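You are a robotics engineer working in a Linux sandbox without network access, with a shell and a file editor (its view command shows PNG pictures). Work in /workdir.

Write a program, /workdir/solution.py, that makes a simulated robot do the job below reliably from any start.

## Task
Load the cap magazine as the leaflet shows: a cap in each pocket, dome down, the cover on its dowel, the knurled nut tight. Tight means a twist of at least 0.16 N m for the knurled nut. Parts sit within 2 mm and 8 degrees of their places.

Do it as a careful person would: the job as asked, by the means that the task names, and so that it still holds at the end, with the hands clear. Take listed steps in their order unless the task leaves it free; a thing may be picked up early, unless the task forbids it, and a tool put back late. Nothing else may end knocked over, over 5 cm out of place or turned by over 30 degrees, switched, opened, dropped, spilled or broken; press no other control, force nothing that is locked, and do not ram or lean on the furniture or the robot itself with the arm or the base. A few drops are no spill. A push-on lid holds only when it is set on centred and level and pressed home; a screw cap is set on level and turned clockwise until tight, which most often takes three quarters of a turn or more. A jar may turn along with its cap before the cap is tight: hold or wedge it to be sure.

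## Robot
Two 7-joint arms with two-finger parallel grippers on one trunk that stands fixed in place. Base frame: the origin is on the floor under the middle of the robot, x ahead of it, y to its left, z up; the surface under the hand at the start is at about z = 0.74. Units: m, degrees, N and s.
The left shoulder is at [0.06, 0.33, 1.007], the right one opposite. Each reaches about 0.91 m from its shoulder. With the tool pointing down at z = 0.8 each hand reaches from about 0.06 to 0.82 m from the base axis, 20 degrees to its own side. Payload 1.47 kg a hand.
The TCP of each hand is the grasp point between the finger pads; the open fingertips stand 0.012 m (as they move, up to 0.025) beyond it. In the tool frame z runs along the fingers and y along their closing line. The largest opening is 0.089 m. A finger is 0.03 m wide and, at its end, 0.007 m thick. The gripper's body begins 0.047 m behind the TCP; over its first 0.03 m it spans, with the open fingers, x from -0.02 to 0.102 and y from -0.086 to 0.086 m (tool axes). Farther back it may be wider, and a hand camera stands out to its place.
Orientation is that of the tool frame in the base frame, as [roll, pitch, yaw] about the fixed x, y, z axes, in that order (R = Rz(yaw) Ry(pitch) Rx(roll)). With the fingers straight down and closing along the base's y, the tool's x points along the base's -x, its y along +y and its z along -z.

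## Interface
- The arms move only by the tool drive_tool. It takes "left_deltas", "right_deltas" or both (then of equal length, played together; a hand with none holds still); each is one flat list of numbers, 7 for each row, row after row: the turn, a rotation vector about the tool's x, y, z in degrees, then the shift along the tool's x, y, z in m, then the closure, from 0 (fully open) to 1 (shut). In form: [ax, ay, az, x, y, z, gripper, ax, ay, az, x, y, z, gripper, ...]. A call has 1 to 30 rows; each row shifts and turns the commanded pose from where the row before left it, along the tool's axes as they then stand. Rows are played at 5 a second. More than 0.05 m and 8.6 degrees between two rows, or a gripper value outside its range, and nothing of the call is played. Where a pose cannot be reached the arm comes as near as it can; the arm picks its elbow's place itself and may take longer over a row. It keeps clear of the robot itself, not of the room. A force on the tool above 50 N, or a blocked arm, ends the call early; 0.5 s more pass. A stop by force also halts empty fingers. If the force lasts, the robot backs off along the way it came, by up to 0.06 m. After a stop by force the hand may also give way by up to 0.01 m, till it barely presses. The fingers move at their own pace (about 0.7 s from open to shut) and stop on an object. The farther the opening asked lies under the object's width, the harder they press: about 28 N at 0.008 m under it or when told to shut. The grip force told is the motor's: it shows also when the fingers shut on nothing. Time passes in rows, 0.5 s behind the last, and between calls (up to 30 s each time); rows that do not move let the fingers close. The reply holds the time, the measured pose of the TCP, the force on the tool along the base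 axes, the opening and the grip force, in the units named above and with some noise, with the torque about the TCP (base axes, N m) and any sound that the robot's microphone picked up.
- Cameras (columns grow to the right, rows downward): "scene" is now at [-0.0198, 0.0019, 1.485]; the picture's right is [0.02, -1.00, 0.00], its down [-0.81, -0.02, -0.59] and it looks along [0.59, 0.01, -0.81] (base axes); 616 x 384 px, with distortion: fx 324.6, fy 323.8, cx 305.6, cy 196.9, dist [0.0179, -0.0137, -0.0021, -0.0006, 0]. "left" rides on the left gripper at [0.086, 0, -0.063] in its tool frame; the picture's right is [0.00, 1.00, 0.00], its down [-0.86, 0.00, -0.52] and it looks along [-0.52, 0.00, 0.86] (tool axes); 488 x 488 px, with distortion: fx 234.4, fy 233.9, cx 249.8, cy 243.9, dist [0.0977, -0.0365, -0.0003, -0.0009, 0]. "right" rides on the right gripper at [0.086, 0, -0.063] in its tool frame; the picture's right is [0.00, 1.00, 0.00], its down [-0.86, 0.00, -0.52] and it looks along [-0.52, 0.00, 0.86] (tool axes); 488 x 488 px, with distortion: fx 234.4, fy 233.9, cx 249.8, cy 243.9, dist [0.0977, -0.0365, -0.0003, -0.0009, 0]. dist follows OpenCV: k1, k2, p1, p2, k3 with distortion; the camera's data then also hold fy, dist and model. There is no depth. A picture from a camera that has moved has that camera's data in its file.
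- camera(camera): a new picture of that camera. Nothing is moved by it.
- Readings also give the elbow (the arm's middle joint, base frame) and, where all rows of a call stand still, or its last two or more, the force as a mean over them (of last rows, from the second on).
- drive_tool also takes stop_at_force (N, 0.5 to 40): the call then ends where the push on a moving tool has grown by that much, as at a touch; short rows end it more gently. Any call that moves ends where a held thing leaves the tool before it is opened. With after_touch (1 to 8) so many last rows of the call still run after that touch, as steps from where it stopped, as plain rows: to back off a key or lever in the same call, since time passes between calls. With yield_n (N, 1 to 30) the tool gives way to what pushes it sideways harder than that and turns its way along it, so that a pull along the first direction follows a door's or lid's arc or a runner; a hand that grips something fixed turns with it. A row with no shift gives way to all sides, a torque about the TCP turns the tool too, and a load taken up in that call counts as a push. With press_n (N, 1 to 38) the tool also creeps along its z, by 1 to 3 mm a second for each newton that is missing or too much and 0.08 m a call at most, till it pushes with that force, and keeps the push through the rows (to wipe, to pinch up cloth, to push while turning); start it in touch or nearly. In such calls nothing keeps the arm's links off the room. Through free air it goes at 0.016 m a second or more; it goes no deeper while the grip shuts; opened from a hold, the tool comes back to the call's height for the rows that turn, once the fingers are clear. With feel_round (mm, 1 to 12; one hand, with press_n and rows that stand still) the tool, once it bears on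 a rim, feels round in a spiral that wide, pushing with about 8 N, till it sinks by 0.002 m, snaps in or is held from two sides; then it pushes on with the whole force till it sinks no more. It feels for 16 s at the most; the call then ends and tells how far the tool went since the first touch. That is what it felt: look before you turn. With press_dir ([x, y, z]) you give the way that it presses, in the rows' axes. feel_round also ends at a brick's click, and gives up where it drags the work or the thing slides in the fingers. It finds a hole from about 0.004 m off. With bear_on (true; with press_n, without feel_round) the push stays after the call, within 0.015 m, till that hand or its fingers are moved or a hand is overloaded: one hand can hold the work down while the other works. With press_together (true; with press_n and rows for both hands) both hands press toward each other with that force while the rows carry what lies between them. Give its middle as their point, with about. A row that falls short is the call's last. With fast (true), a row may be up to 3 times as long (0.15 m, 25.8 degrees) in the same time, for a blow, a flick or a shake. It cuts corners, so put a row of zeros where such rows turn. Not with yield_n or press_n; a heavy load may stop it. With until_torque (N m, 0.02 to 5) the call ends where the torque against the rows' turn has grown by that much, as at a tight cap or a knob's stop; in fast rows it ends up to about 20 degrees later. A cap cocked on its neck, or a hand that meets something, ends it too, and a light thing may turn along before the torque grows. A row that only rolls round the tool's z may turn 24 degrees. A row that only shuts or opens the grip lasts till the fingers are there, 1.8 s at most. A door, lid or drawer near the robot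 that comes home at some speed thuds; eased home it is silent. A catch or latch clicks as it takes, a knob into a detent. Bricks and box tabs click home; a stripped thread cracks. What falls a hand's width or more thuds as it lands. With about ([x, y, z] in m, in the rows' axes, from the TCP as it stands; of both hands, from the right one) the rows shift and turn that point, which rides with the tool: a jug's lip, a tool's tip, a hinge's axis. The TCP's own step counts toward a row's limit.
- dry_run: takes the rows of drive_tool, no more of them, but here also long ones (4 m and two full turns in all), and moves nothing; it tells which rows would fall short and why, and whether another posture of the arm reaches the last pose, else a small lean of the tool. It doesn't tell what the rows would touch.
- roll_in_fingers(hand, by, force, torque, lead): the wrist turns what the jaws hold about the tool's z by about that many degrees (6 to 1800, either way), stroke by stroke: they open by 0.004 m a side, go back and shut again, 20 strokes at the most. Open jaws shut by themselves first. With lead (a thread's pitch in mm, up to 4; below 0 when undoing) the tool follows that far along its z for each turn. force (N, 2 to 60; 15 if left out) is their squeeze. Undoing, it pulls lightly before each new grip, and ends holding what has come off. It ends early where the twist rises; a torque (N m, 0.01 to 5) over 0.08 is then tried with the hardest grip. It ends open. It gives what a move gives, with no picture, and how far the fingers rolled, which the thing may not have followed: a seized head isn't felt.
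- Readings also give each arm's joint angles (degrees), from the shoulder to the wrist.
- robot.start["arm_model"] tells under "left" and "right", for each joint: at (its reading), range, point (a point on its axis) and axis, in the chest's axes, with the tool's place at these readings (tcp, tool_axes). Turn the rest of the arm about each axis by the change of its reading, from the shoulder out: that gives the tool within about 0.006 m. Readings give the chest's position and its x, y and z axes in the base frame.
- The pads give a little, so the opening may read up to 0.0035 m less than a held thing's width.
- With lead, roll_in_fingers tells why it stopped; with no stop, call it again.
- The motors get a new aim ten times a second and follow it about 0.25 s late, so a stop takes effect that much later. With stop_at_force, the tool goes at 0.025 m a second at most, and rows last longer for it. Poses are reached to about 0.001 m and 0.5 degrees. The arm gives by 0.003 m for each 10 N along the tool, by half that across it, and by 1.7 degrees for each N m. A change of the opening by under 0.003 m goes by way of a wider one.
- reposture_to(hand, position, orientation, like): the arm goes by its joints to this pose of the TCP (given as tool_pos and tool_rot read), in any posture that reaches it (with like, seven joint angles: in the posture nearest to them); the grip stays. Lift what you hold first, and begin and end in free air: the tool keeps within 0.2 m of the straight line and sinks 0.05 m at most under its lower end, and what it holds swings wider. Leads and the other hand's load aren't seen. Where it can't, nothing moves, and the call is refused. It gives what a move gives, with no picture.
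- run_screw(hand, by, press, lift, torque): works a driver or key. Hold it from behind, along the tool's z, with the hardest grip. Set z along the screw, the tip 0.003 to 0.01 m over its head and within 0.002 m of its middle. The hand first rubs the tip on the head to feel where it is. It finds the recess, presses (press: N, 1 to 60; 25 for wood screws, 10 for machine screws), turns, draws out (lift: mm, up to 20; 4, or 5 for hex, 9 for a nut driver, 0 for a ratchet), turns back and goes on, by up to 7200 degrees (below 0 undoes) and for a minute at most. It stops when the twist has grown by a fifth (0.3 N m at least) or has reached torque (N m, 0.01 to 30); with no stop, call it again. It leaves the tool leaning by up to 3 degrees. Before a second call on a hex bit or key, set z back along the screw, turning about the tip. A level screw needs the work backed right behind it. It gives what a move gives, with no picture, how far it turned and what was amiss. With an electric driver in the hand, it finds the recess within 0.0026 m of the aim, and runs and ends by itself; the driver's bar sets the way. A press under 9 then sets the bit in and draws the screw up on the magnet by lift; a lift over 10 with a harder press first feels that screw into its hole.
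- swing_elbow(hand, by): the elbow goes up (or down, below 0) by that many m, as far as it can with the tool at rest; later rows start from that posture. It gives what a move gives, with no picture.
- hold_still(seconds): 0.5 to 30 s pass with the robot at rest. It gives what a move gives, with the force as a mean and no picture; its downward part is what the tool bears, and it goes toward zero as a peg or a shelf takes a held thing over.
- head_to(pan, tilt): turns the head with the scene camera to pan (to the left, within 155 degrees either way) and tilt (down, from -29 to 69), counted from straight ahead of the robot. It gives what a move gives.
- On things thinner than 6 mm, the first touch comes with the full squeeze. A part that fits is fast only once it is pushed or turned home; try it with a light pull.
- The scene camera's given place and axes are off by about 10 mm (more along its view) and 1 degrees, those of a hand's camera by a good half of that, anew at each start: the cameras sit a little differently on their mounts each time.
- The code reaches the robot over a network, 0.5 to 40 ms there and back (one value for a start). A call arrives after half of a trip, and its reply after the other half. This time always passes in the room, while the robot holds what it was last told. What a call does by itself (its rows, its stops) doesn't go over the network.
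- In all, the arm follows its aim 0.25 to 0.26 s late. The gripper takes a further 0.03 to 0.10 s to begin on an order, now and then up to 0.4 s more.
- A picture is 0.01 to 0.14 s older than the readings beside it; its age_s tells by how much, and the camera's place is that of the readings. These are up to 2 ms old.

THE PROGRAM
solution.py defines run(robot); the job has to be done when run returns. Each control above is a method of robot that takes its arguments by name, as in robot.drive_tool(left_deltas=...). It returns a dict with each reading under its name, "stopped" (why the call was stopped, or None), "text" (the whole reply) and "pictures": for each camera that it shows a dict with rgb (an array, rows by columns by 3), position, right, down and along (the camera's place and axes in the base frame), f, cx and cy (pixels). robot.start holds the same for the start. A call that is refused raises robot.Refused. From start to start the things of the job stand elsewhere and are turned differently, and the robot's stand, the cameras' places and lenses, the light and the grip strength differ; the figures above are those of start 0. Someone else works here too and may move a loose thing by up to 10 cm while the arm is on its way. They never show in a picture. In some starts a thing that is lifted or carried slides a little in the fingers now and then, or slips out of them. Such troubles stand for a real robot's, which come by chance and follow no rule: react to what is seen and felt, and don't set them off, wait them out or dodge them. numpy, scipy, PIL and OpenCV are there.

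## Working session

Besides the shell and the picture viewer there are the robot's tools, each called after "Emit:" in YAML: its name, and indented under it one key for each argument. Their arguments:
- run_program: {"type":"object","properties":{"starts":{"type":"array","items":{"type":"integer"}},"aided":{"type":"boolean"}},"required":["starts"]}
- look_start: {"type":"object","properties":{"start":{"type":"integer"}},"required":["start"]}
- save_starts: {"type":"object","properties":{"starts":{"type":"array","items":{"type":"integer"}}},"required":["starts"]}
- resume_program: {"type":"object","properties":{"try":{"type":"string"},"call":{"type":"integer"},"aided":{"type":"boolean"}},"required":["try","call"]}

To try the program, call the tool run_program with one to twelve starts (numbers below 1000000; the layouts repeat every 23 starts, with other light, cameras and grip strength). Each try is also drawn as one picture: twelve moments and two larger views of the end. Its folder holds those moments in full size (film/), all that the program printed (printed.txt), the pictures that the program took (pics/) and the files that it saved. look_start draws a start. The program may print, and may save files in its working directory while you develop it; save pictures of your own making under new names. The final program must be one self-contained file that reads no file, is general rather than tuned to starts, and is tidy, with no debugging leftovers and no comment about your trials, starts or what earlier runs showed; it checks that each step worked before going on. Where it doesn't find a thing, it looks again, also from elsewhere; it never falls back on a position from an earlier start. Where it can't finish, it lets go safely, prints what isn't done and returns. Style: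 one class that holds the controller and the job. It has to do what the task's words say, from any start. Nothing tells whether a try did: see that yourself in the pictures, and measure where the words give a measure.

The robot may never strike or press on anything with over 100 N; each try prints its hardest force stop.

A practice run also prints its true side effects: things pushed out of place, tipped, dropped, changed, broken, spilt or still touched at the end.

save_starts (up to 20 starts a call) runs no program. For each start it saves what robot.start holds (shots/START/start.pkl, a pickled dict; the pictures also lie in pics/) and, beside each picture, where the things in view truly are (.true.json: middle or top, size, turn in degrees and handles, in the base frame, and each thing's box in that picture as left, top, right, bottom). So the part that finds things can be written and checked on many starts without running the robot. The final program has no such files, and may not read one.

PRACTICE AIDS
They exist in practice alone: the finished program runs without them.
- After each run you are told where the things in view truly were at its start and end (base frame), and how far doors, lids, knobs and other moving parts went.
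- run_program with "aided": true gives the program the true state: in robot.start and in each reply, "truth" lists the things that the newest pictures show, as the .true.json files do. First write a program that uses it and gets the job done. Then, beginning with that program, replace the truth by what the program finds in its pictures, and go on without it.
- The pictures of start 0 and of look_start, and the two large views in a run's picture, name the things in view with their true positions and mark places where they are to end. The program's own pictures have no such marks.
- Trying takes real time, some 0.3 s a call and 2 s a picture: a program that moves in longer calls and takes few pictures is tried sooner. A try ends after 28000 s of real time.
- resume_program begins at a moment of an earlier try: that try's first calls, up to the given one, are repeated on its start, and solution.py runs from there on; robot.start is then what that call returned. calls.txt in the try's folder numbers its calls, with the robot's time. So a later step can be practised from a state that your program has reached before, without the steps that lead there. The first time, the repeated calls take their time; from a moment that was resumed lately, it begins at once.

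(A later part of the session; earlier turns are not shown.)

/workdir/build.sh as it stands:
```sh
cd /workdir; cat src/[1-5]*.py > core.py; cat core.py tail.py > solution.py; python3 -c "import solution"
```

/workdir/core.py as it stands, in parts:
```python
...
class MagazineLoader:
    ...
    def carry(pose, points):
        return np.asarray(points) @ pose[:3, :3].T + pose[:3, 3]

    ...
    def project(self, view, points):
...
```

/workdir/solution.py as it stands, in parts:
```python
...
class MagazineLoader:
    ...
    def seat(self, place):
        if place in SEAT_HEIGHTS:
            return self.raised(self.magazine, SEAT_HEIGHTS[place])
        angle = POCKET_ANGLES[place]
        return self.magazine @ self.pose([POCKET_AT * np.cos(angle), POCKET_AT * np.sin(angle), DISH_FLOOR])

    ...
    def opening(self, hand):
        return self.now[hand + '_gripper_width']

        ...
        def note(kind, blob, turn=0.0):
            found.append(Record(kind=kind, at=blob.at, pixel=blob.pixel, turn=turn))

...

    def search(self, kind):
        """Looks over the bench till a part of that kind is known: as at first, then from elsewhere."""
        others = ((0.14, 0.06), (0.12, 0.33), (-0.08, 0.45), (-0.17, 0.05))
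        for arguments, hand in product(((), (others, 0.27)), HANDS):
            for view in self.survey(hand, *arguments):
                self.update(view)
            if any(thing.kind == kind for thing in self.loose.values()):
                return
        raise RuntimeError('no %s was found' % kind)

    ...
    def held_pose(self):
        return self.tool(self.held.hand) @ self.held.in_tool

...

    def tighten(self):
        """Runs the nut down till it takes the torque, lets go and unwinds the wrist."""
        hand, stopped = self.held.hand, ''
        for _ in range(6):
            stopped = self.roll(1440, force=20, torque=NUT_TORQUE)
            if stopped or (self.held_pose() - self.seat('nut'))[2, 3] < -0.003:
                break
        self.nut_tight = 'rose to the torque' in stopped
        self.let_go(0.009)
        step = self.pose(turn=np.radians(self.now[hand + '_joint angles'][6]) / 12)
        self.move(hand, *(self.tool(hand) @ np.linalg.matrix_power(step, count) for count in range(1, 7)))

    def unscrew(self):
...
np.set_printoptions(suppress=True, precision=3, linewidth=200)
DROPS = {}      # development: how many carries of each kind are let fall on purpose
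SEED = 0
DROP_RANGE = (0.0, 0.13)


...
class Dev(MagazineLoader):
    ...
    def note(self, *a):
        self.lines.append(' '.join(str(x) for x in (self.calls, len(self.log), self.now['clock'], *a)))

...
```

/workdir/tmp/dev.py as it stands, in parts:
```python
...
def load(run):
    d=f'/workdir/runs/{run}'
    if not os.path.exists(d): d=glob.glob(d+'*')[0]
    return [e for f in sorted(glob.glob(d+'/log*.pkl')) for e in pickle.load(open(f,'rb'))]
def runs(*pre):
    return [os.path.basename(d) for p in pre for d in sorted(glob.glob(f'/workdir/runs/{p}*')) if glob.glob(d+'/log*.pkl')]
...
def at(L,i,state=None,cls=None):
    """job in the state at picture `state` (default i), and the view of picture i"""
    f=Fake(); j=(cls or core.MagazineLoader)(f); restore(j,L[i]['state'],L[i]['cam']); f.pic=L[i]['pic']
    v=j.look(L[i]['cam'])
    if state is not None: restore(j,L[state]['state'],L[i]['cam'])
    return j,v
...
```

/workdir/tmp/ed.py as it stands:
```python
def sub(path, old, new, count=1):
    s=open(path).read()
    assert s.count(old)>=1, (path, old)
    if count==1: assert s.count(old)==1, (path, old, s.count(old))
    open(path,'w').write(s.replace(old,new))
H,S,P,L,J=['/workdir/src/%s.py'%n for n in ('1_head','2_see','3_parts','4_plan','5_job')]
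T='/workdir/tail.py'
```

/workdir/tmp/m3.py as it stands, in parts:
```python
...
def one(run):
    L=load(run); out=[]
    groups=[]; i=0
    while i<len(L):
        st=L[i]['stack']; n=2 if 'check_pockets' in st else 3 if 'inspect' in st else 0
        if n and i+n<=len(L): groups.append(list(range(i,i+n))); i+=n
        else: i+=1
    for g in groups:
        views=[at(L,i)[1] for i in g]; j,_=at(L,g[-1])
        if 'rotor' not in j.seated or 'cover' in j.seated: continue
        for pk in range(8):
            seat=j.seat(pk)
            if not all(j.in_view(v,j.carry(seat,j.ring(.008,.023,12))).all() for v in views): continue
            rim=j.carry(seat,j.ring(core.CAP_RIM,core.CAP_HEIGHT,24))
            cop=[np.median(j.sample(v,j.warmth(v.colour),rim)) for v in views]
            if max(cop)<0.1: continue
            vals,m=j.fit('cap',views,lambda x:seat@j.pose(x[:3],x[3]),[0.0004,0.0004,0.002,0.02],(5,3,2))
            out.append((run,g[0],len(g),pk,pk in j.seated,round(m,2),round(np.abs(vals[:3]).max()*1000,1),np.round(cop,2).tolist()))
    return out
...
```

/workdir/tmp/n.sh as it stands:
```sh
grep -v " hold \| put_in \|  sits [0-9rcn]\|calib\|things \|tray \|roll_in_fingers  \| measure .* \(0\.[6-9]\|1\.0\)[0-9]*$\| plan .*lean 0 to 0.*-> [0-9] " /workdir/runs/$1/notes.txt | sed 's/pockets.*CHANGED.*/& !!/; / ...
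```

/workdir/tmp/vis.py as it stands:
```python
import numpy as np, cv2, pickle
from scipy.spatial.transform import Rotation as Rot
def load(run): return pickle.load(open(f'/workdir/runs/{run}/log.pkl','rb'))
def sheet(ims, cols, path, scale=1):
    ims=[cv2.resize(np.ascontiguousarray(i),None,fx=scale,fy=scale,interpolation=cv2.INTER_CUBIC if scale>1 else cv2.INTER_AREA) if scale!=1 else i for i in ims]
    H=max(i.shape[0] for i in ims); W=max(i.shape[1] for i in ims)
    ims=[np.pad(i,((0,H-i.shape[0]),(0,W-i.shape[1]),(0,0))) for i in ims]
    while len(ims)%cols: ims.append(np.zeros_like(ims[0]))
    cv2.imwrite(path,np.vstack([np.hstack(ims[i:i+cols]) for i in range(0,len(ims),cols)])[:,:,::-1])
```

View /workdir/runs/024_start40/film.png

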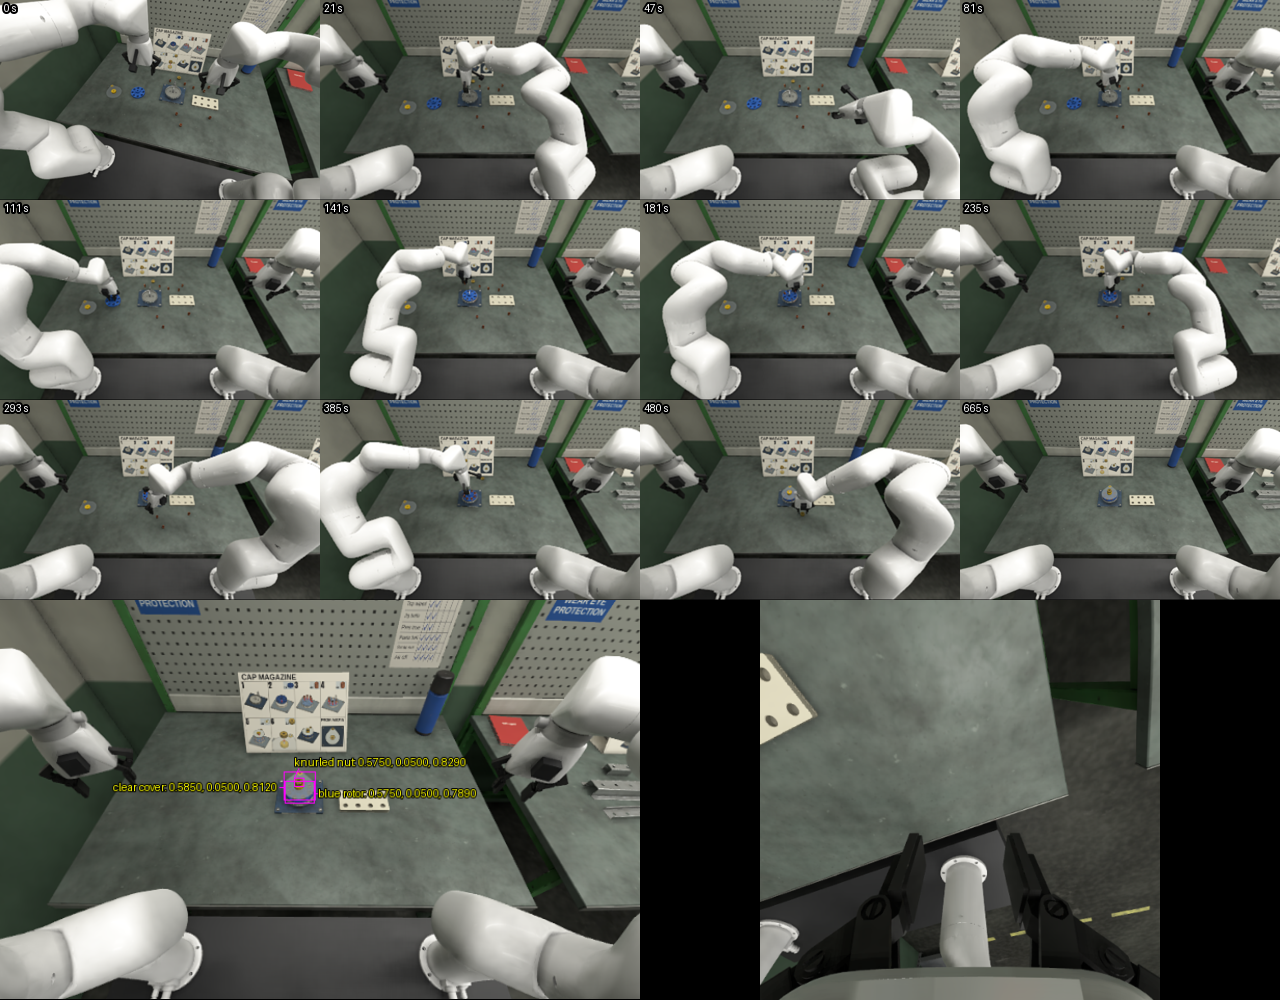

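```bash
cd /workdir/tmp; cat > pk.py <<'E'
from dev import *
ims=[]
for run in runs(*sys.argv[1:]):
    L=load(run); idx=[i for i,e in enumerate(L) if 'check_pockets' in e['stack']]
    j,v=at(L,idx[-1]); c=j.project(v,j.carry(j.magazine,[0,0,.05]))[0].astype(int)
    a=v.rgb[max(c[1]-95,0):c[1]+95,max(c[0]-95,0):c[0]+95]; a=cv2.resize(a,(300,300),interpolation=cv2.INTER_CUBIC)
    cv2.putText(a,run[4:],(4,16),0,.55,(255,255,0),2); ims.append(a)
while len(ims)%4: ims.append(ims[0]*0)
cv2.imwrite('o.png',np.vstack([np.hstack(ims[k:k+4]) for k in range(0,len(ims),4)])[...,::-1])
E
python3 pk.py 024; grep -h "first touch\|hold rotor\|hold cover\|put_in rotor\|put_in cover" ../runs/024_start{38,39,41}/notes.txt | cut -c1-250
```

```text
64 26 113.1 hold rotor [-0.404 -0.099 -0.024 -7.309 -6.155] 0.78 adopted
70 26 121.8 put_in rotor [-0.308  0.421  0.357] 0.028
290 64 389.5 hold cover [-0.11  -0.409 -0.032 10.865  0.095] 0.82 adopted
297 64 413.4 reply drive_tool  {'the left tool went since the first touch': [0.0012, 0.0, -0.0009]} 
298 64 414.2 put_in cover [0.511 0.033 0.305] 0.0327
68 26 115.5 hold rotor [ -0.241  -0.322   0.375  -7.082 -71.739] 0.89 adopted
75 26 136.6 reply drive_tool stopped in row 2 (left hand): it sank and bears again, or is held from two sides; the commanded pose is now th {'the left tool went since the first touch': [-0.0003, 0.0009, -0.002]} 
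76 26 137.3 put_in rotor [ 0.273 -0.237 -0.786] 0.0273
292 64 399.7 hold cover [-0.052 -0.547 -0.632 13.922 10.113] 0.76 adopted
298 64 406.3 put_in cover [ 0.488 -0.092  1.053] 0.0334
61 26 109.5 hold rotor [-0.629 -0.21  -0.139 -0.749 -7.868] 0.86 adopted
68 26 120.7 reply drive_tool stopped in row 2 (left hand): it sank and bears again, or is held from two sides; the commanded pose is now th {'the left tool went since the first touch': [-0.0005, 0.0, -0.0075]} 
69 26 121.4 put_in rotor [ 0.091 -0.119  0.283] 0.0276
280 64 372.7 hold cover [-0.115 -0.61  -0.426 19.494 38.016] 0.92 adopted
286 64 379.0 put_in cover [ 0.642 -0.897  1.259] 0.0329
```

View /workdir/tmp/o.png

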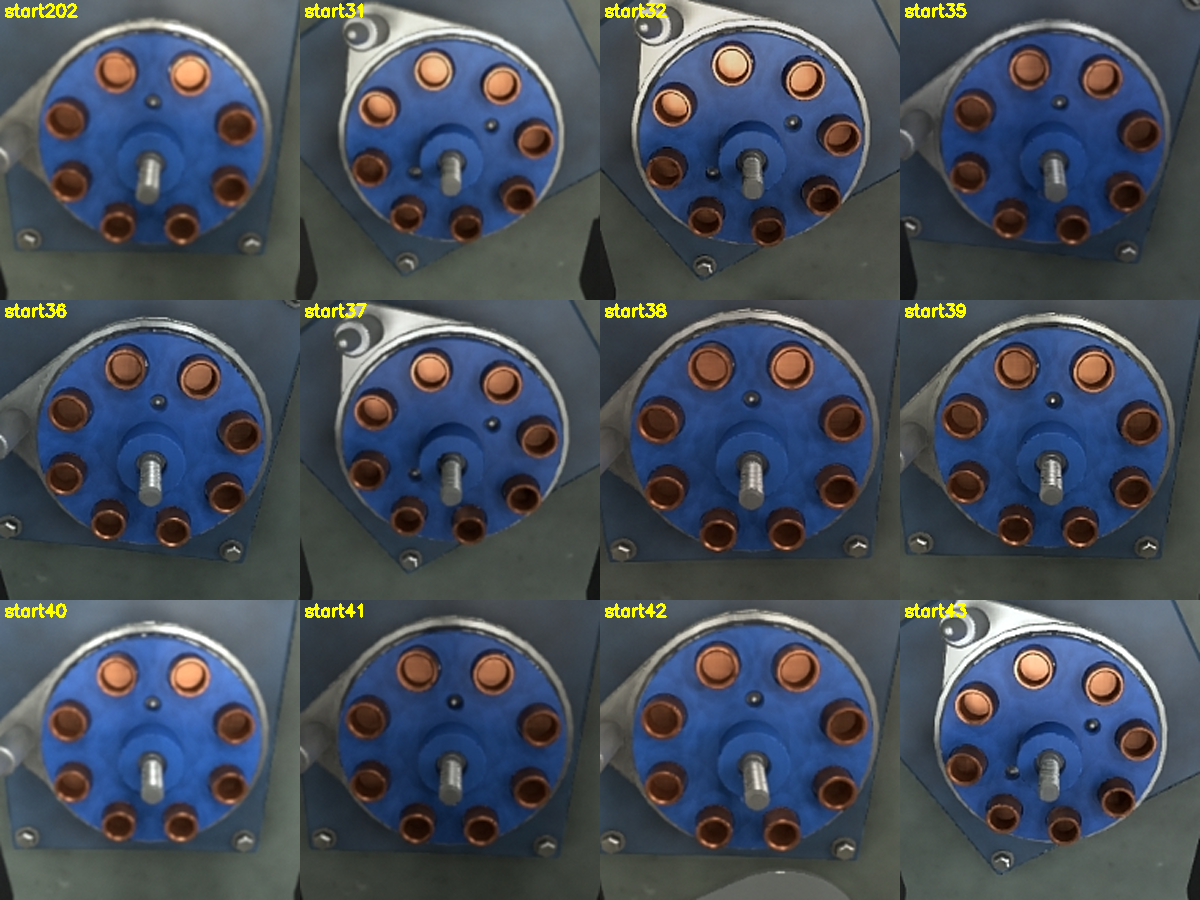

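```bash
cd /workdir/tmp; python3 - <<'E'
from ed import *
sub(T,"SEED = 0\n","SEED = 0\nFAKE_LOOSE = False\n")
sub(T,"    def search(self, kind):","""    def tighten(self):
        super().tighten()
        if FAKE_LOOSE and not hasattr(self, 'faked'):
            self.faked, self.nut_tight = True, False
            self.note('FAKED LOOSE')

    def unscrew(self):
        ok = super().unscrew()
        self.note('UNSCREW', ok, (self.held_pose() - self.seat('nut'))[:3, 3] * 1000, self.opening(self.held.hand))
        return ok

    def search(self, kind):""")
E
sh ../build.sh; cd ..; sed -i "s/^FAKE_LOOSE = False/FAKE_LOOSE = True/; s/^DROPS = {} /DROPS = {'cap': 2, 'rotor': 1, 'cover': 1, 'nut': 1} /; s/^SEED = 0/SEED = 7/" solution.py; grep -n "^FAKE\|^DROPS\|^SEED" solution.py
```

```text
1499:DROPS = {'cap': 2, 'rotor': 1, 'cover': 1, 'nut': 1}      # development: how many carries of each kind are let fall on purpose
1500:SEED = 7
1501:FAKE_LOOSE = True
```

Emit:
run_program:
  starts: [2,5,7,11,13,16,20,22]
  aided: true

```text
start 2: the program ran to its end; ended at 1745 s after 663 calls; force stops 0; side effects: none; picture: runs/025_start2/film.png
truly, at the start (base frame, m): blue rotor middle [0.608, 0.306, 0.755], turned -143.0 degrees; clear cover middle [0.559, 0.519, 0.748], turned -117.0 degrees; domed copper cap middle [0.583, -0.34, 0.751], turned -1.0 degrees; domed copper cap middle [0.7, 0.069, 0.751], turned -122.0 degrees; domed copper cap middle [0.447, 0.017, 0.751], turned 144.0 degrees; domed copper cap middle [0.391, -0.221, 0.751], turned -70.0 degrees; domed copper cap middle [0.606, 0.2, 0.751], turned 121.0 degrees; domed copper cap middle [0.41, 0.06, 0.751], turned -113.0 degrees; domed copper cap middle [0.738, 0.078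, 0.751], turned -123.0 degrees; domed copper cap middle [0.456, -0.051, 0.751], turned -77.0 degrees; knurled nut middle [0.713, 0.213, 0.749], turned 16.0 degrees
truly, at the end (base frame, m): blue rotor middle [0.575, 0.05, 0.789], turned -90.0 degrees; clear cover middle [0.585, 0.05, 0.812], turned -90.0 degrees; domed copper cap middle [0.539, 0.065, 0.785], turned 56.0 degrees; domed copper cap middle [0.611, 0.065, 0.785], turned 135.0 degrees; domed copper cap middle [0.56, 0.014, 0.785], turned -95.0 degrees; domed copper cap middle [0.539, 0.035, 0.786], turned -88.0 degrees; domed copper cap middle [0.59, 0.014, 0.785], turned -59.0 degrees; domed copper cap middle [0.56, 0.086, 0.785], turned 156.0 degrees; domed copper cap middle [0.611, 0.035, 0.785], turned -146.0 degrees; knurled nut middle [0.575, 0.05, 0.829], turned -10.0 degrees
real 2147 pics 147

start 5: the program ran to its end; ended at 811 s after 556 calls; force stops 0; side effects: none; picture: runs/025_start5/film.png
truly, at the start (base frame, m): blue rotor middle [0.5, 0.131, 0.755], turned 149.0 degrees; clear cover middle [0.691, 0.315, 0.748], turned 14.0 degrees; domed copper cap middle [0.456, 0.0, 0.751], turned 179.0 degrees; domed copper cap middle [0.438, -0.238, 0.751], turned -157.0 degrees; domed copper cap middle [0.813, -0.025, 0.751], turned -60.0 degrees; domed copper cap middle [0.48, -0.158, 0.751], turned -132.0 degrees; domed copper cap middle [0.778, -0.085, 0.751], turned -107.0 degrees; domed copper cap middle [0.75, -0.194, 0.751], turned -22.0 degrees; domed copper cap middle [0.637, -0.398, 0.751], turned 169.0 degrees; domed copper cap middle [0.533, -0.124, 0.751], turned -61.0 degrees; knurled nut middle [0.569, 0.362, 0.749], turned 168.0 degrees
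truly, at the end (base frame, m): blue rotor middle [0.625, -0.05, 0.789], turned 90.0 degrees; clear cover middle [0.636, -0.05, 0.812], turned -90.0 degrees; domed copper cap middle [0.61, -0.086, 0.785], turned 180.0 degrees; domed copper cap middle [0.64, -0.014, 0.786], turned -92.0 degrees; domed copper cap middle [0.589, -0.035, 0.785], turned -86.0 degrees; domed copper cap middle [0.61, -0.014, 0.785], turned 108.0 degrees; domed copper cap middle [0.589, -0.065, 0.785], turned -29.0 degrees; domed copper cap middle [0.661, -0.035, 0.786], turned 109.0 degrees; domed copper cap middle [0.64, -0.086, 0.785], turned -52.0 degrees; knurled nut middle [0.625, -0.05, 0.837], turned 126.0 degrees
Not done (no nut was found): 1 nut
real 1165 pics 124

start 7: the program ran to its end; ended at 2266 s after 742 calls; force stops 0; side effects: none; picture: runs/025_start7/film.png
truly, at the start (base frame, m): blue rotor middle [0.446, 0.049, 0.755], turned 65.0 degrees; clear cover middle [0.658, 0.295, 0.748], turned -24.0 degrees; domed copper cap middle [0.698, -0.268, 0.751], turned -19.0 degrees; domed copper cap middle [0.434, -0.375, 0.751], turned 122.0 degrees; domed copper cap middle [0.523, -0.49, 0.751], turned 175.0 degrees; domed copper cap middle [0.716, -0.195, 0.751], turned 46.0 degrees; domed copper cap middle [0.734, -0.039, 0.751], turned -87.0 degrees; domed copper cap middle [0.554, 0.037, 0.751], turned 64.0 degrees; domed copper cap middle [0.703, -0.147, 0.751], turned -172.0 degrees; domed copper cap middle [0.488, -0.199, 0.751], turned -84.0 degrees; knurled nut middle [0.587, 0.087, 0.749], turned 128.0 degrees
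truly, at the end (base frame, m): blue rotor middle [0.575, -0.1, 0.789], turned 90.0 degrees; clear cover middle [0.586, -0.1, 0.812], turned -90.0 degrees; domed copper cap middle [0.539, -0.115, 0.785], turned 19.0 degrees; domed copper cap middle [0.539, -0.085, 0.785], turned -109.0 degrees; domed copper cap middle [0.56, -0.136, 0.785], turned 7.0 degrees; domed copper cap middle [0.59, -0.136, 0.785], turned 118.0 degrees; domed copper cap middle [0.59, -0.064, 0.785], turned 23.0 degrees; domed copper cap middle [0.611, -0.115, 0.785], turned -172.0 degrees; domed copper cap middle [0.611, -0.085, 0.786], turned 168.0 degrees; knurled nut middle [0.575, -0.1, 0.829], turned 89.0 degrees
real 2853 pics 151

start 11: the program ran to its end; ended at 1581 s after 669 calls; force stops 0; side effects: none; picture: runs/025_start11/film.png
truly, at the start (base frame, m): blue rotor middle [0.774, 0.254, 0.755], turned -129.0 degrees; clear cover middle [0.435, 0.245, 0.748], turned -135.0 degrees; domed copper cap middle [0.738, -0.075, 0.751], turned 14.0 degrees; domed copper cap middle [0.488, -0.187, 0.751], turned 159.0 degrees; domed copper cap middle [0.74, -0.235, 0.751], turned 147.0 degrees; domed copper cap middle [0.78, -0.241, 0.751], turned -161.0 degrees; domed copper cap middle [0.787, -0.14, 0.751], turned 88.0 degrees; domed copper cap middle [0.698, 0.091, 0.751], turned 36.0 degrees; domed copper cap middle [0.612, -0.161, 0.751], turned -89.0 degrees; domed copper cap middle [0.497, -0.065, 0.751], turned -103.0 degrees; knurled nut middle [0.64, 0.091, 0.749], turned 117.0 degrees
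truly, at the end (base frame, m): blue rotor middle [0.625, -0.05, 0.789], turned 90.0 degrees; clear cover middle [0.636, -0.05, 0.812], turned -90.0 degrees; domed copper cap middle [0.64, -0.086, 0.785], turned 37.0 degrees; domed copper cap middle [0.611, -0.086, 0.785], turned 129.0 degrees; domed copper cap middle [0.661, -0.065, 0.785], turned -168.0 degrees; domed copper cap middle [0.64, -0.014, 0.785], turned -176.0 degrees; domed copper cap middle [0.61, -0.014, 0.785], turned 1.0 degrees; domed copper cap middle [0.589, -0.065, 0.785], turned -62.0 degrees; domed copper cap middle [0.661, -0.035, 0.786], turned -56.0 degrees; domed copper cap middle [0.589, -0.035, 0.785], turned -139.0 degrees; knurled nut middle [0.625, -0.05, 0.829], turned 133.0 degrees
real 2066 pics 155

start 13: the program ran to its end; ended at 1340 s after 706 calls; force stops 0; side effects: none; picture: runs/025_start13/film.png
truly, at the start (base frame, m): blue rotor middle [0.605, 0.319, 0.755], turned 78.0 degrees; clear cover middle [0.773, 0.388, 0.748], turned -10.0 degrees; domed copper cap middle [0.673, -0.156, 0.751], turned 58.0 degrees; domed copper cap middle [0.704, -0.024, 0.751], turned -6.0 degrees; domed copper cap middle [0.724, -0.148, 0.751], turned -106.0 degrees; domed copper cap middle [0.512, -0.037, 0.751], turned 52.0 degrees; domed copper cap middle [0.7, -0.108, 0.751], turned 86.0 degrees; domed copper cap middle [0.542, 0.209, 0.751], turned -32.0 degrees; domed copper cap middle [0.467, 0.14, 0.751], turned -150.0 degrees; domed copper cap middle [0.745, 0.047, 0.751], turned 47.0 degrees; knurled nut middle [0.737, 0.212, 0.749], turned -155.0 degrees
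truly, at the end (base frame, m): blue rotor middle [0.625, 0.1, 0.789], turned 90.0 degrees; clear cover middle [0.635, 0.1, 0.812], turned -90.0 degrees; domed copper cap middle [0.64, 0.136, 0.785], turned 18.0 degrees; domed copper cap middle [0.661, 0.085, 0.785], turned -64.0 degrees; domed copper cap middle [0.61, 0.064, 0.786], turned 78.0 degrees; domed copper cap middle [0.64, 0.064, 0.785], turned 89.0 degrees; domed copper cap middle [0.589, 0.085, 0.785], turned -72.0 degrees; domed copper cap middle [0.61, 0.136, 0.785], turned -122.0 degrees; domed copper cap middle [0.589, 0.115, 0.785], turned -107.0 degrees; knurled nut middle [0.625, 0.1, 0.837], turned 87.0 degrees
Not done (the nut could not be put in): 1 nut
real 1759 pics 169

start 16: the program ran to its end; ended at 2948 s after 2095 calls; force stops 0; side effects: none; picture: runs/025_start16/film.png
truly, at the start (base frame, m): blue rotor middle [0.391, 0.371, 0.755], turned -173.0 degrees; clear cover middle [0.644, 0.491, 0.748], turned -155.0 degrees; domed copper cap middle [0.425, 0.225, 0.751], turned -74.0 degrees; domed copper cap middle [0.744, -0.258, 0.751], turned 120.0 degrees; domed copper cap middle [0.727, 0.076, 0.751], turned 141.0 degrees; domed copper cap middle [0.451, -0.217, 0.751], turned -38.0 degrees; domed copper cap middle [0.643, -0.131, 0.751], turned -179.0 degrees; domed copper cap middle [0.748, 0.02, 0.751], turned -170.0 degrees; domed copper cap middle [0.749, -0.316, 0.751], turned 94.0 degrees; domed copper cap middle [0.632, -0.31, 0.751], turned -112.0 degrees; knurled nut middle [0.598, 0.309, 0.749], turned 57.0 degrees
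truly, at the end (base frame, m): blue rotor middle [0.575, 0.05, 0.789], turned 90.0 degrees; clear cover middle [0.586, 0.05, 0.812], turned -90.0 degrees; domed copper cap middle [0.539, 0.065, 0.785], turned -120.0 degrees; domed copper cap middle [0.539, 0.035, 0.785], turned 54.0 degrees; knurled nut middle [0.36, 0.039, 0.749], turned -132.0 degrees
Not done (too many tries went wrong): 1 nut
real 3765 pics 299

start 20: the program ran to its end; ended at 2145 s after 841 calls; force stops 0; side effects: none; picture: runs/025_start20/film.png
truly, at the start (base frame, m): blue rotor middle [0.638, 0.138, 0.755], turned 86.0 degrees; clear cover middle [0.635, 0.328, 0.748], turned 61.0 degrees; domed copper cap middle [0.366, -0.204, 0.751], turned -73.0 degrees; domed copper cap middle [0.638, -0.165, 0.751], turned 98.0 degrees; domed copper cap middle [0.707, -0.206, 0.751], turned 130.0 degrees; domed copper cap middle [0.444, -0.03, 0.751], turned 108.0 degrees; domed copper cap middle [0.77, -0.05, 0.751], turned 169.0 degrees; domed copper cap middle [0.628, -0.398, 0.751], turned 110.0 degrees; domed copper cap middle [0.469, -0.078, 0.751], turned 18.0 degrees; domed copper cap middle [0.369, -0.084, 0.751], turned 41.0 degrees; knurled nut middle [0.724, -0.05, 0.749], turned -83.0 degrees
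truly, at the end (base frame, m): blue rotor middle [0.575, -0.05, 0.789], turned 90.0 degrees; clear cover middle [0.586, -0.05, 0.812], turned -90.0 degrees; domed copper cap middle [0.611, -0.035, 0.785], turned 26.0 degrees; domed copper cap middle [0.59, -0.086, 0.785], turned 123.0 degrees; domed copper cap middle [0.56, -0.086, 0.785], turned -131.0 degrees; domed copper cap middle [0.611, -0.065, 0.785], turned 44.0 degrees; domed copper cap middle [0.539, -0.035, 0.785], turned -69.0 degrees; domed copper cap middle [0.56, -0.014, 0.785], turned 169.0 degrees; domed copper cap middle [0.539, -0.065, 0.785], turned 169.0 degrees; domed copper cap middle [0.59, -0.014, 0.785], turned 63.0 degrees; knurled nut middle [0.575, -0.05, 0.829], turned 129.0 degrees
real 2935 pics 179

start 22: the program ran to its end; ended at 1541 s after 994 calls; force stops 0; side effects: none; picture: runs/025_start22/film.png
truly, at the start (base frame, m): blue rotor middle [0.437, -0.033, 0.755], turned 165.0 degrees; clear cover middle [0.49, 0.325, 0.748], turned -93.0 degrees; domed copper cap middle [0.71, -0.128, 0.751], turned -169.0 degrees; domed copper cap middle [0.754, -0.191, 0.751], turned -137.0 degrees; domed copper cap middle [0.712, -0.001, 0.751], turned 5.0 degrees; domed copper cap middle [0.717, -0.333, 0.751], turned 73.0 degrees; domed copper cap middle [0.712, -0.253, 0.751], turned 148.0 degrees; domed copper cap middle [0.635, -0.169, 0.751], turned -71.0 degrees; domed copper cap middle [0.385, -0.28, 0.751], turned 150.0 degrees; domed copper cap middle [0.455, -0.386, 0.751], turned 78.0 degrees; knurled nut middle [0.761, -0.024, 0.749], turned -22.0 degrees
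truly, at the end (base frame, m): blue rotor middle [0.575, -0.05, 0.789], turned 90.0 degrees; clear cover middle [0.586, -0.05, 0.812], turned -90.0 degrees; domed copper cap middle [0.539, -0.065, 0.785], turned -149.0 degrees; domed copper cap middle [0.561, -0.086, 0.786], turned -169.0 degrees; domed copper cap middle [0.611, -0.065, 0.785], turned 10.0 degrees; domed copper cap middle [0.539, -0.035, 0.785], turned -88.0 degrees; domed copper cap middle [0.59, -0.086, 0.785], turned 170.0 degrees; domed copper cap middle [0.56, -0.014, 0.786], turned -162.0 degrees; domed copper cap middle [0.611, -0.035, 0.785], turned -144.0 degrees; domed copper cap middle [0.59, -0.014, 0.785], turned 81.0 degrees
Not done (no nut was found): 1 nut
real 2063 pics 246
```

```bash
cd /workdir; for s in 2 5 13; do echo "== $s"; sed -n '/sits cover/,$p' runs/025_start$s/notes.txt | sed 's/; the commanded pose.*{/ {/; s/ at \[[^]]*\] span/ span/' | cut -c1-190 | head -60; done
```

```text
== 2
490 119 717.9  sits cover [-0.188  0.116  0.92  -0.941] 0.72
490 119 717.9 plan nut#8(712.6 214.1 750.0 lean 0 to 0 turn 0) left [-45.   0.   0.] span 0.03 play 0.012 -> nut [0.575 0.05 ] cost 1.1 cpu 0.3
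505 121 736.5 DROPPED ON PURPOSE nut [33.855 41.534 83.952]
507 121 738.5 PUT FAILED nut [34.03  41.588 -4.048] 0.0001
510 122 742.0 update new ['nut#19(652.7 183.2 750.0 lean 0 to 0 turn 0 ?)'] missed []
518 126 755.0 orient nut#19(652.1 181.6 750.0 lean 0 to 0 turn -24 ?) 0.97
518 126 755.0 plan nut#19(652.1 181.6 750.0 lean 0 to 0 turn -24) left [-60.   0.   0.] span 0.03 play 0.012 -> nut [0.575 0.05 ] cost 1.0 cpu 0.5
531 129 772.3 hold nut [-0.884 -0.402  0.254  4.609 -0.017] 0.89 
537 129 777.2 put_in nut [ 0.085  0.481 -0.101] 0.0292
538 129 837.8 reply roll_in_fingers  {'fingers rolled': 1090.0, 'strokes': 7} 
539 129 914.4 reply roll_in_fingers the twist at the wrist rose to the torque asked for {'fingers rolled': 1032.0, 'strokes': 8} 
542 129 920.0 FAKED LOOSE
543 130 920.0  NOT SEATED nut [-0.169  0.386  0.13  -0.002] 0.96
550 133 932.3 orient nut#19(575.1 49.9 830.1 lean 0 to 0 turn -122 ?) 0.71
550 133 932.3  NOT SEATED nut [0.055 0.083 0.399 0.052] 0.93
550 133 932.3 plan nut#19(575.1 49.9 830.1 lean 0 to 0 turn -122) left [-30.   0.  -0.] span 0.03 play 0.012 -> nut [0.575 0.05 ] cost 1.4 cpu 0.5
559 135 1016.6 reply roll_in_fingers  {'fingers rolled': -911.0, 'strokes': 7} 
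560 135 1091.7 reply roll_in_fingers  {'fingers rolled': -900.0, 'strokes': 6} 
561 135 1123.0 reply roll_in_fingers it has come off its thread and is still held {'fingers rolled': -360.0, 'strokes': 3} 
562 135 1123.7 UNSCREW True [ 0.329  0.712 13.021] 0.0289
565 135 1129.5 PUT FAILED nut [ 0.121  1.688 34.021] 0.0289
567 135 1131.2 PUT DOWN FAILED nut#19(574.7 50.2 829.7 lean 0 to 0 turn -122)
569 135 1132.8 PUT DOWN FAILED nut#19(574.7 50.2 829.7 lean 0 to 0 turn -122)
571 135 1134.4 PUT DOWN FAILED nut#19(574.7 50.2 829.7 lean 0 to 0 turn -122)
572 135 1136.6 reply drive_tool stopped in row 8 (left hand): the force on the tool changed by as much as was asked {} 3
585 138 1145.9 orient nut#19(576.9 50.7 834.9 lean 0 to 0 turn 95 ?) 0.76
585 138 1145.9  NOT SEATED nut [0.887 0.647 6.796 0.012] 1.0
585 138 1145.9 plan nut#19(576.9 50.7 834.9 lean 0 to 0 turn 95) left [ 0.  0. -0.] span 0.03 play 0.012 -> nut [0.575 0.05 ] cost 1.1 cpu 0.4
587 138 1149.8 PICK FAILED nut#19(576.9 50.7 834.9 lean 0 to 0 turn 95) 0.0884
587 138 1149.8 plan nut#19(576.9 50.7 834.9 lean 0 to 0 turn 95) left [30.  0. -0.] span 0.03 play 0.012 -> nut [0.575 0.05 ] cost 1.2 cpu 0.4
590 138 1152.6 PICK FAILED nut#19(576.9 50.7 834.9 lean 0 to 0 turn 95) 0.0884
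590 138 1152.6 plan nut#19(576.9 50.7 834.9 lean 0 to 0 turn 95) left [-90.   0.  -0.] span 0.03 play 0.012 -> nut [0.575 0.05 ] cost 1.2 cpu 0.4
592 138 1154.6 PICK FAILED nut#19(576.9 50.7 834.9 lean 0 to 0 turn 95) 0.0884
592 138 1154.6 plan nut#19(576.9 50.7 834.9 lean 0 to 0 turn 95) left [60.  0.  0.] span 0.03 play 0.012 -> nut [0.575 0.05 ] cost 1.4 cpu 0.4
596 138 1158.1 PICK FAILED nut#19(576.9 50.7 834.9 lean 0 to 0 turn 95) 0.0884
596 138 1158.1 plan nut#19(576.9 50.7 834.9 lean 0 to 0 turn 95) left [-120.    0.   -0.] span 0.03 play 0.012 -> nut [0.575 0.05 ] cost 1.4 cpu 0.4
598 138 1160.1 PICK FAILED nut#19(576.9 50.7 834.9 lean 0 to 0 turn 95) 0.0884
598 138 1160.1 plan nut#19(576.9 50.7 834.9 lean 0 to 0 turn 95) left [90.  0.  0.] span 0.03 play 0.012 -> nut [0.575 0.05 ] cost 1.7 cpu 0.4
602 138 1163.6 PICK FAILED nut#19(576.9 50.7 834.9 lean 0 to 0 turn 95) 0.0884
602 138 1163.6 plan nut#19(576.9 50.7 834.9 lean 0 to 0 turn 95) left [-150.    0.    0.] span 0.03 play 0.012 -> nut [0.575 0.05 ] cost 1.7 cpu 0.4
604 138 1165.6 PICK FAILED nut#19(576.9 50.7 834.9 lean 0 to 0 turn 95) 0.0884
604 138 1165.6 plan nut#19(576.9 50.7 834.9 lean 0 to 0 turn 95) right [30.  0. -0.] span 0.03 play 0.012 -> nut [0.575 0.05 ] cost 1.6 cpu 0.4
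619 140 1260.5 reply roll_in_fingers  {'fingers rolled': -911.0, 'strokes': 7} 
620 140 1328.9 reply roll_in_fingers  {'fingers rolled': -721.0, 'strokes': 6} 
621 140 1396.9 reply roll_in_fingers  {'fingers rolled': -711.0, 'strokes': 6} 
622 140 1461.5 reply roll_in_fingers  {'fingers rolled': -323.0, 'strokes': 5} 
623 140 1474.2 reply roll_in_fingers it turns too hard, or the strokes slip, at about 0.46 N m {'fingers rolled': -25.0, 'strokes': 2} 
623 140 1474.2 UNSCREW False [ 0.232 -0.042 20.964] 0.0438
625 140 1477.3 PICK FAILED nut#19(573.0 48.7 835.1 lean 0 to 0 turn 95 ?) 0.0482
633 143 1497.8 orient nut#19(574.9 50.0 837.5 lean 0 to 0 turn 91 ?) 0.75
633 143 1497.8  NOT SEATED nut [ -0.062   0.092   7.691 -16.734] 0.99
633 143 1497.8 plan nut#19(574.9 50.0 837.5 lean 0 to 0 turn 91) right [60.  0.  0.] span 0.03 play 0.012 -> nut [0.575 0.05 ] cost 1.5 cpu 0.4
647 145 1574.1 reply roll_in_fingers it has come off its thread and is still held {'fingers rolled': -363.0, 'strokes': 6} 
648 145 1574.8 UNSCREW True [-0.814 -0.143 12.742] 0.0295
651 146 1578.6 hold nut [ 0.097 -0.295 -0.863 18.821 -0.   ] 1.0 
654 146 1581.3 put_in nut [-0.619 -0.277  0.54 ] 0.0295
655 146 1642.8 reply roll_in_fingers  {'fingers rolled': 1070.0, 'strokes': 7} 
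656 146 1702.1 reply roll_in_fingers  {'fingers rolled': 900.0, 'strokes': 6} 
657 146 1734.1 reply roll_in_fingers the twist at the wrist rose to the torque asked for {'fingers rolled': 184.0, 'strokes': 4} 
661 147 1738.5  sits nut [-0.355 -0.473 -0.28   0.001] 1.0
== 5
496 106 700.9  sits cover [0.539 0.127 1.679 1.116] 0.95
496 106 700.9 plan nut#11(569.2 363.3 749.9 lean 0 to 0 turn 0) left [0. 0. 0.] span 0.03 play 0.012 -> nut [ 0.625 -0.05 ] cost 1.2 cpu 0.3
512 108 726.6 DROPPED ON PURPOSE nut [ -0.027   1.941 107.048]
514 108 728.6 PUT FAILED nut [-0.027  1.941 19.148] 0.0002
519 110 736.4 SEARCH nut
== 13
531 139 783.3  sits cover [ 0.907 -0.361  0.776 15.983] 0.9
531 139 783.3 SEARCH nut
538 142 793.4 update new ['nut#21(739.5 213.6 750.6 lean 0 to 0 turn 0 ?)'] missed []
544 145 808.0 orient nut#21(737.8 211.6 750.6 lean 0 to 0 turn -6 ?) 0.88
544 145 808.0 plan nut#21(737.8 211.6 750.6 lean 0 to 0 turn -6) left [30.  0. -0.] span 0.03 play 0.012 -> nut [0.625 0.1  ] cost 1.5 cpu 0.4
559 147 830.6 DROPPED ON PURPOSE nut [44.998 42.868 84.217]
561 147 832.7 PUT FAILED nut [45.098 43.068 -3.983] 0.0
564 148 836.2 update new ['nut#22(712.6 260.4 750.6 lean 0 to 0 turn 0 ?)'] missed []
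572 152 850.1 orient nut#22(712.2 258.3 750.6 lean 0 to 0 turn 2 ?) 0.95
572 152 850.1 plan nut#22(712.2 258.3 750.6 lean 0 to 0 turn 2) left [ 0.  0. -0.] span 0.03 play 0.012 -> nut [0.625 0.1  ] cost 1.0 cpu 0.3
584 155 868.2 hold nut [-0.403 -0.358 -0.449 -6.495 -0.08 ] 0.76 
590 155 873.3 put_in nut [ 0.135  0.281 -0.318] 0.0293
591 155 934.7 reply roll_in_fingers  {'fingers rolled': 1090.0, 'strokes': 7} 
592 155 993.9 reply roll_in_fingers  {'fingers rolled': 890.0, 'strokes': 6} 
593 155 1017.7 reply roll_in_fingers the twist at the wrist rose to the torque asked for {'fingers rolled': 135.0, 'strokes': 3} 
596 155 1023.4 FAKED LOOSE
597 156 1023.4  NOT SEATED nut [ 0.076  0.459 -0.23   0.001] 0.98
604 159 1036.4 orient nut#22(625.1 99.7 830.2 lean 0 to 0 turn -156 ?) 0.71
604 159 1036.4  NOT SEATED nut [ 0.059 -0.212  0.147 -3.294] 0.95
604 159 1036.4 plan nut#22(625.1 99.7 830.2 lean 0 to 0 turn -156) left [-30.   0.  -0.] span 0.03 play 0.012 -> nut [0.625 0.1  ] cost 1.5 cpu 0.4
614 161 1122.0 reply roll_in_fingers  {'fingers rolled': -911.0, 'strokes': 7} 
615 161 1184.7 reply roll_in_fingers  {'fingers rolled': -720.0, 'strokes': 5} 
616 161 1230.1 reply roll_in_fingers it has come off its thread and is still held {'fingers rolled': -540.0, 'strokes': 4} 
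617 161 1230.8 UNSCREW True [-1.218  0.803 12.258] 0.0287
620 161 1236.8 PUT FAILED nut [-1.209  1.03  32.757] 0.0287
622 161 1238.6 PUT DOWN FAILED nut#22(624.7 100.2 829.9 lean 0 to 0 turn -156)
624 161 1240.3 PUT DOWN FAILED nut#22(624.7 100.2 829.9 lean 0 to 0 turn -156)
626 161 1242.0 PUT DOWN FAILED nut#22(624.7 100.2 829.9 lean 0 to 0 turn -156)
627 161 1244.3 reply drive_tool stopped in row 9 (left hand): the force on the tool changed by as much as was asked {} 3
641 164 1254.9 orient nut#22(627.8 100.7 835.4 lean 0 to 0 turn 35 ?) 0.78
641 164 1254.9  NOT SEATED nut [1.453 0.577 6.675 0.282] 0.99
641 164 1254.9 plan nut#22(627.8 100.7 835.4 lean 0 to 0 turn 35) left [-60.   0.  -0.] span 0.03 play 0.012 -> nut [0.625 0.1  ] cost 1.1 cpu 0.4
643 164 1258.9 PICK FAILED nut#22(627.8 100.7 835.4 lean 0 to 0 turn 35) 0.089
643 164 1258.9 plan nut#22(627.8 100.7 835.4 lean 0 to 0 turn 35) left [30.  0. -0.] span 0.03 play 0.012 -> nut [0.625 0.1  ] cost 1.2 cpu 0.4
646 164 1261.9 PICK FAILED nut#22(627.8 100.7 835.4 lean 0 to 0 turn 35) 0.089
646 164 1261.9 plan nut#22(627.8 100.7 835.4 lean 0 to 0 turn 35) left [-90.   0.  -0.] span 0.03 play 0.012 -> nut [0.625 0.1  ] cost 1.3 cpu 0.3
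648 164 1263.9 PICK FAILED nut#22(627.8 100.7 835.4 lean 0 to 0 turn 35) 0.089
648 164 1263.9 plan nut#22(627.8 100.7 835.4 lean 0 to 0 turn 35) left [60.  0.  0.] span 0.03 play 0.012 -> nut [0.625 0.1  ] cost 1.4 cpu 0.3
652 164 1267.5 PICK FAILED nut#22(627.8 100.7 835.4 lean 0 to 0 turn 35) 0.089
652 164 1267.5 plan nut#22(627.8 100.7 835.4 lean 0 to 0 turn 35) left [-120.    0.   -0.] span 0.03 play 0.012 -> nut [0.625 0.1  ] cost 1.5 cpu 0.4
654 164 1269.5 PICK FAILED nut#22(627.8 100.7 835.4 lean 0 to 0 turn 35) 0.089
654 164 1269.5 plan nut#22(627.8 100.7 835.4 lean 0 to 0 turn 35) left [90.  0.  0.] span 0.03 play 0.012 -> nut [0.625 0.1  ] cost 1.6 cpu 0.4
658 164 1273.1 PICK FAILED nut#22(627.8 100.7 835.4 lean 0 to 0 turn 35) 0.089
658 164 1273.1 plan nut#22(627.8 100.7 835.4 lean 0 to 0 turn 35) left [-150.    0.    0.] span 0.03 play 0.012 -> nut [0.625 0.1  ] cost 1.8 cpu 0.4
660 164 1275.1 PICK FAILED nut#22(627.8 100.7 835.4 lean 0 to 0 turn 35) 0.089
660 164 1275.1 plan nut#22(627.8 100.7 835.4 lean 0 to 0 turn 35) left [120.   0.   0.] span 0.03 play 0.012 -> nut [0.625 0.1  ] cost 2.0 cpu 0.4
664 164 1278.7 PICK FAILED nut#22(627.8 100.7 835.4 lean 0 to 0 turn 35) 0.089
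664 164 1278.7 plan nut#22(627.8 100.7 835.4 lean 0 to 0 turn 35) left [180.   0.   0.] span 0.03 play 0.012 -> nut [0.625 0.1  ] cost 2.2 cpu 0.4
674 166 1304.7 reply roll_in_fingers it has come off its thread and is still held {'fingers rolled': -160.0, 'strokes': 2} 
675 166 1305.4 UNSCREW True [-0.265 -1.343 11.637] 0.0292
678 166 1309.8 PUT FAILED nut [-0.061  0.032 31.937] 0.0292
680 166 1311.5 PUT DOWN FAILED nut#22(626.6 100.2 836.0 lean 0 to 0 turn 35)
682 166 1313.2 PUT DOWN FAILED nut#22(626.6 100.2 836.0 lean 0 to 0 turn 35)
684 166 1314.9 PUT DOWN FAILED nut#22(626.6 100.2 836.0 lean 0 to 0 turn 35)
685 166 1317.3 reply drive_tool stopped in row 9 (left hand): the force on the tool changed by as much as was asked {} 3
699 169 1327.9 orient nut#22(627.4 100.9 835.7 lean 0 to 0 turn 71 ?) 0.78
699 169 1327.9  NOT SEATED nut [1.319 0.659 6.572 0.102] 1.0
699 169 1327.9 plan nut#22(627.4 100.9 835.7 lean 0 to 0 turn 71) left [-30.   0.  -0.] span 0.03 play 0.012 -> nut [0.625 0.1  ] cost 4.1 cpu 0.4
701 169 1332.0 PICK FAILED nut#22(627.4 100.9 835.7 lean 0 to 0 turn 71) 0.0889
701 169 1332.0 plan nut#22(627.4 100.9 835.7 lean 0 to 0 turn 71) left [ 0.  0. -0.] span 0.03 play 0.012 -> nut [0.625 0.1  ] cost 4.1 cpu 0.4
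```

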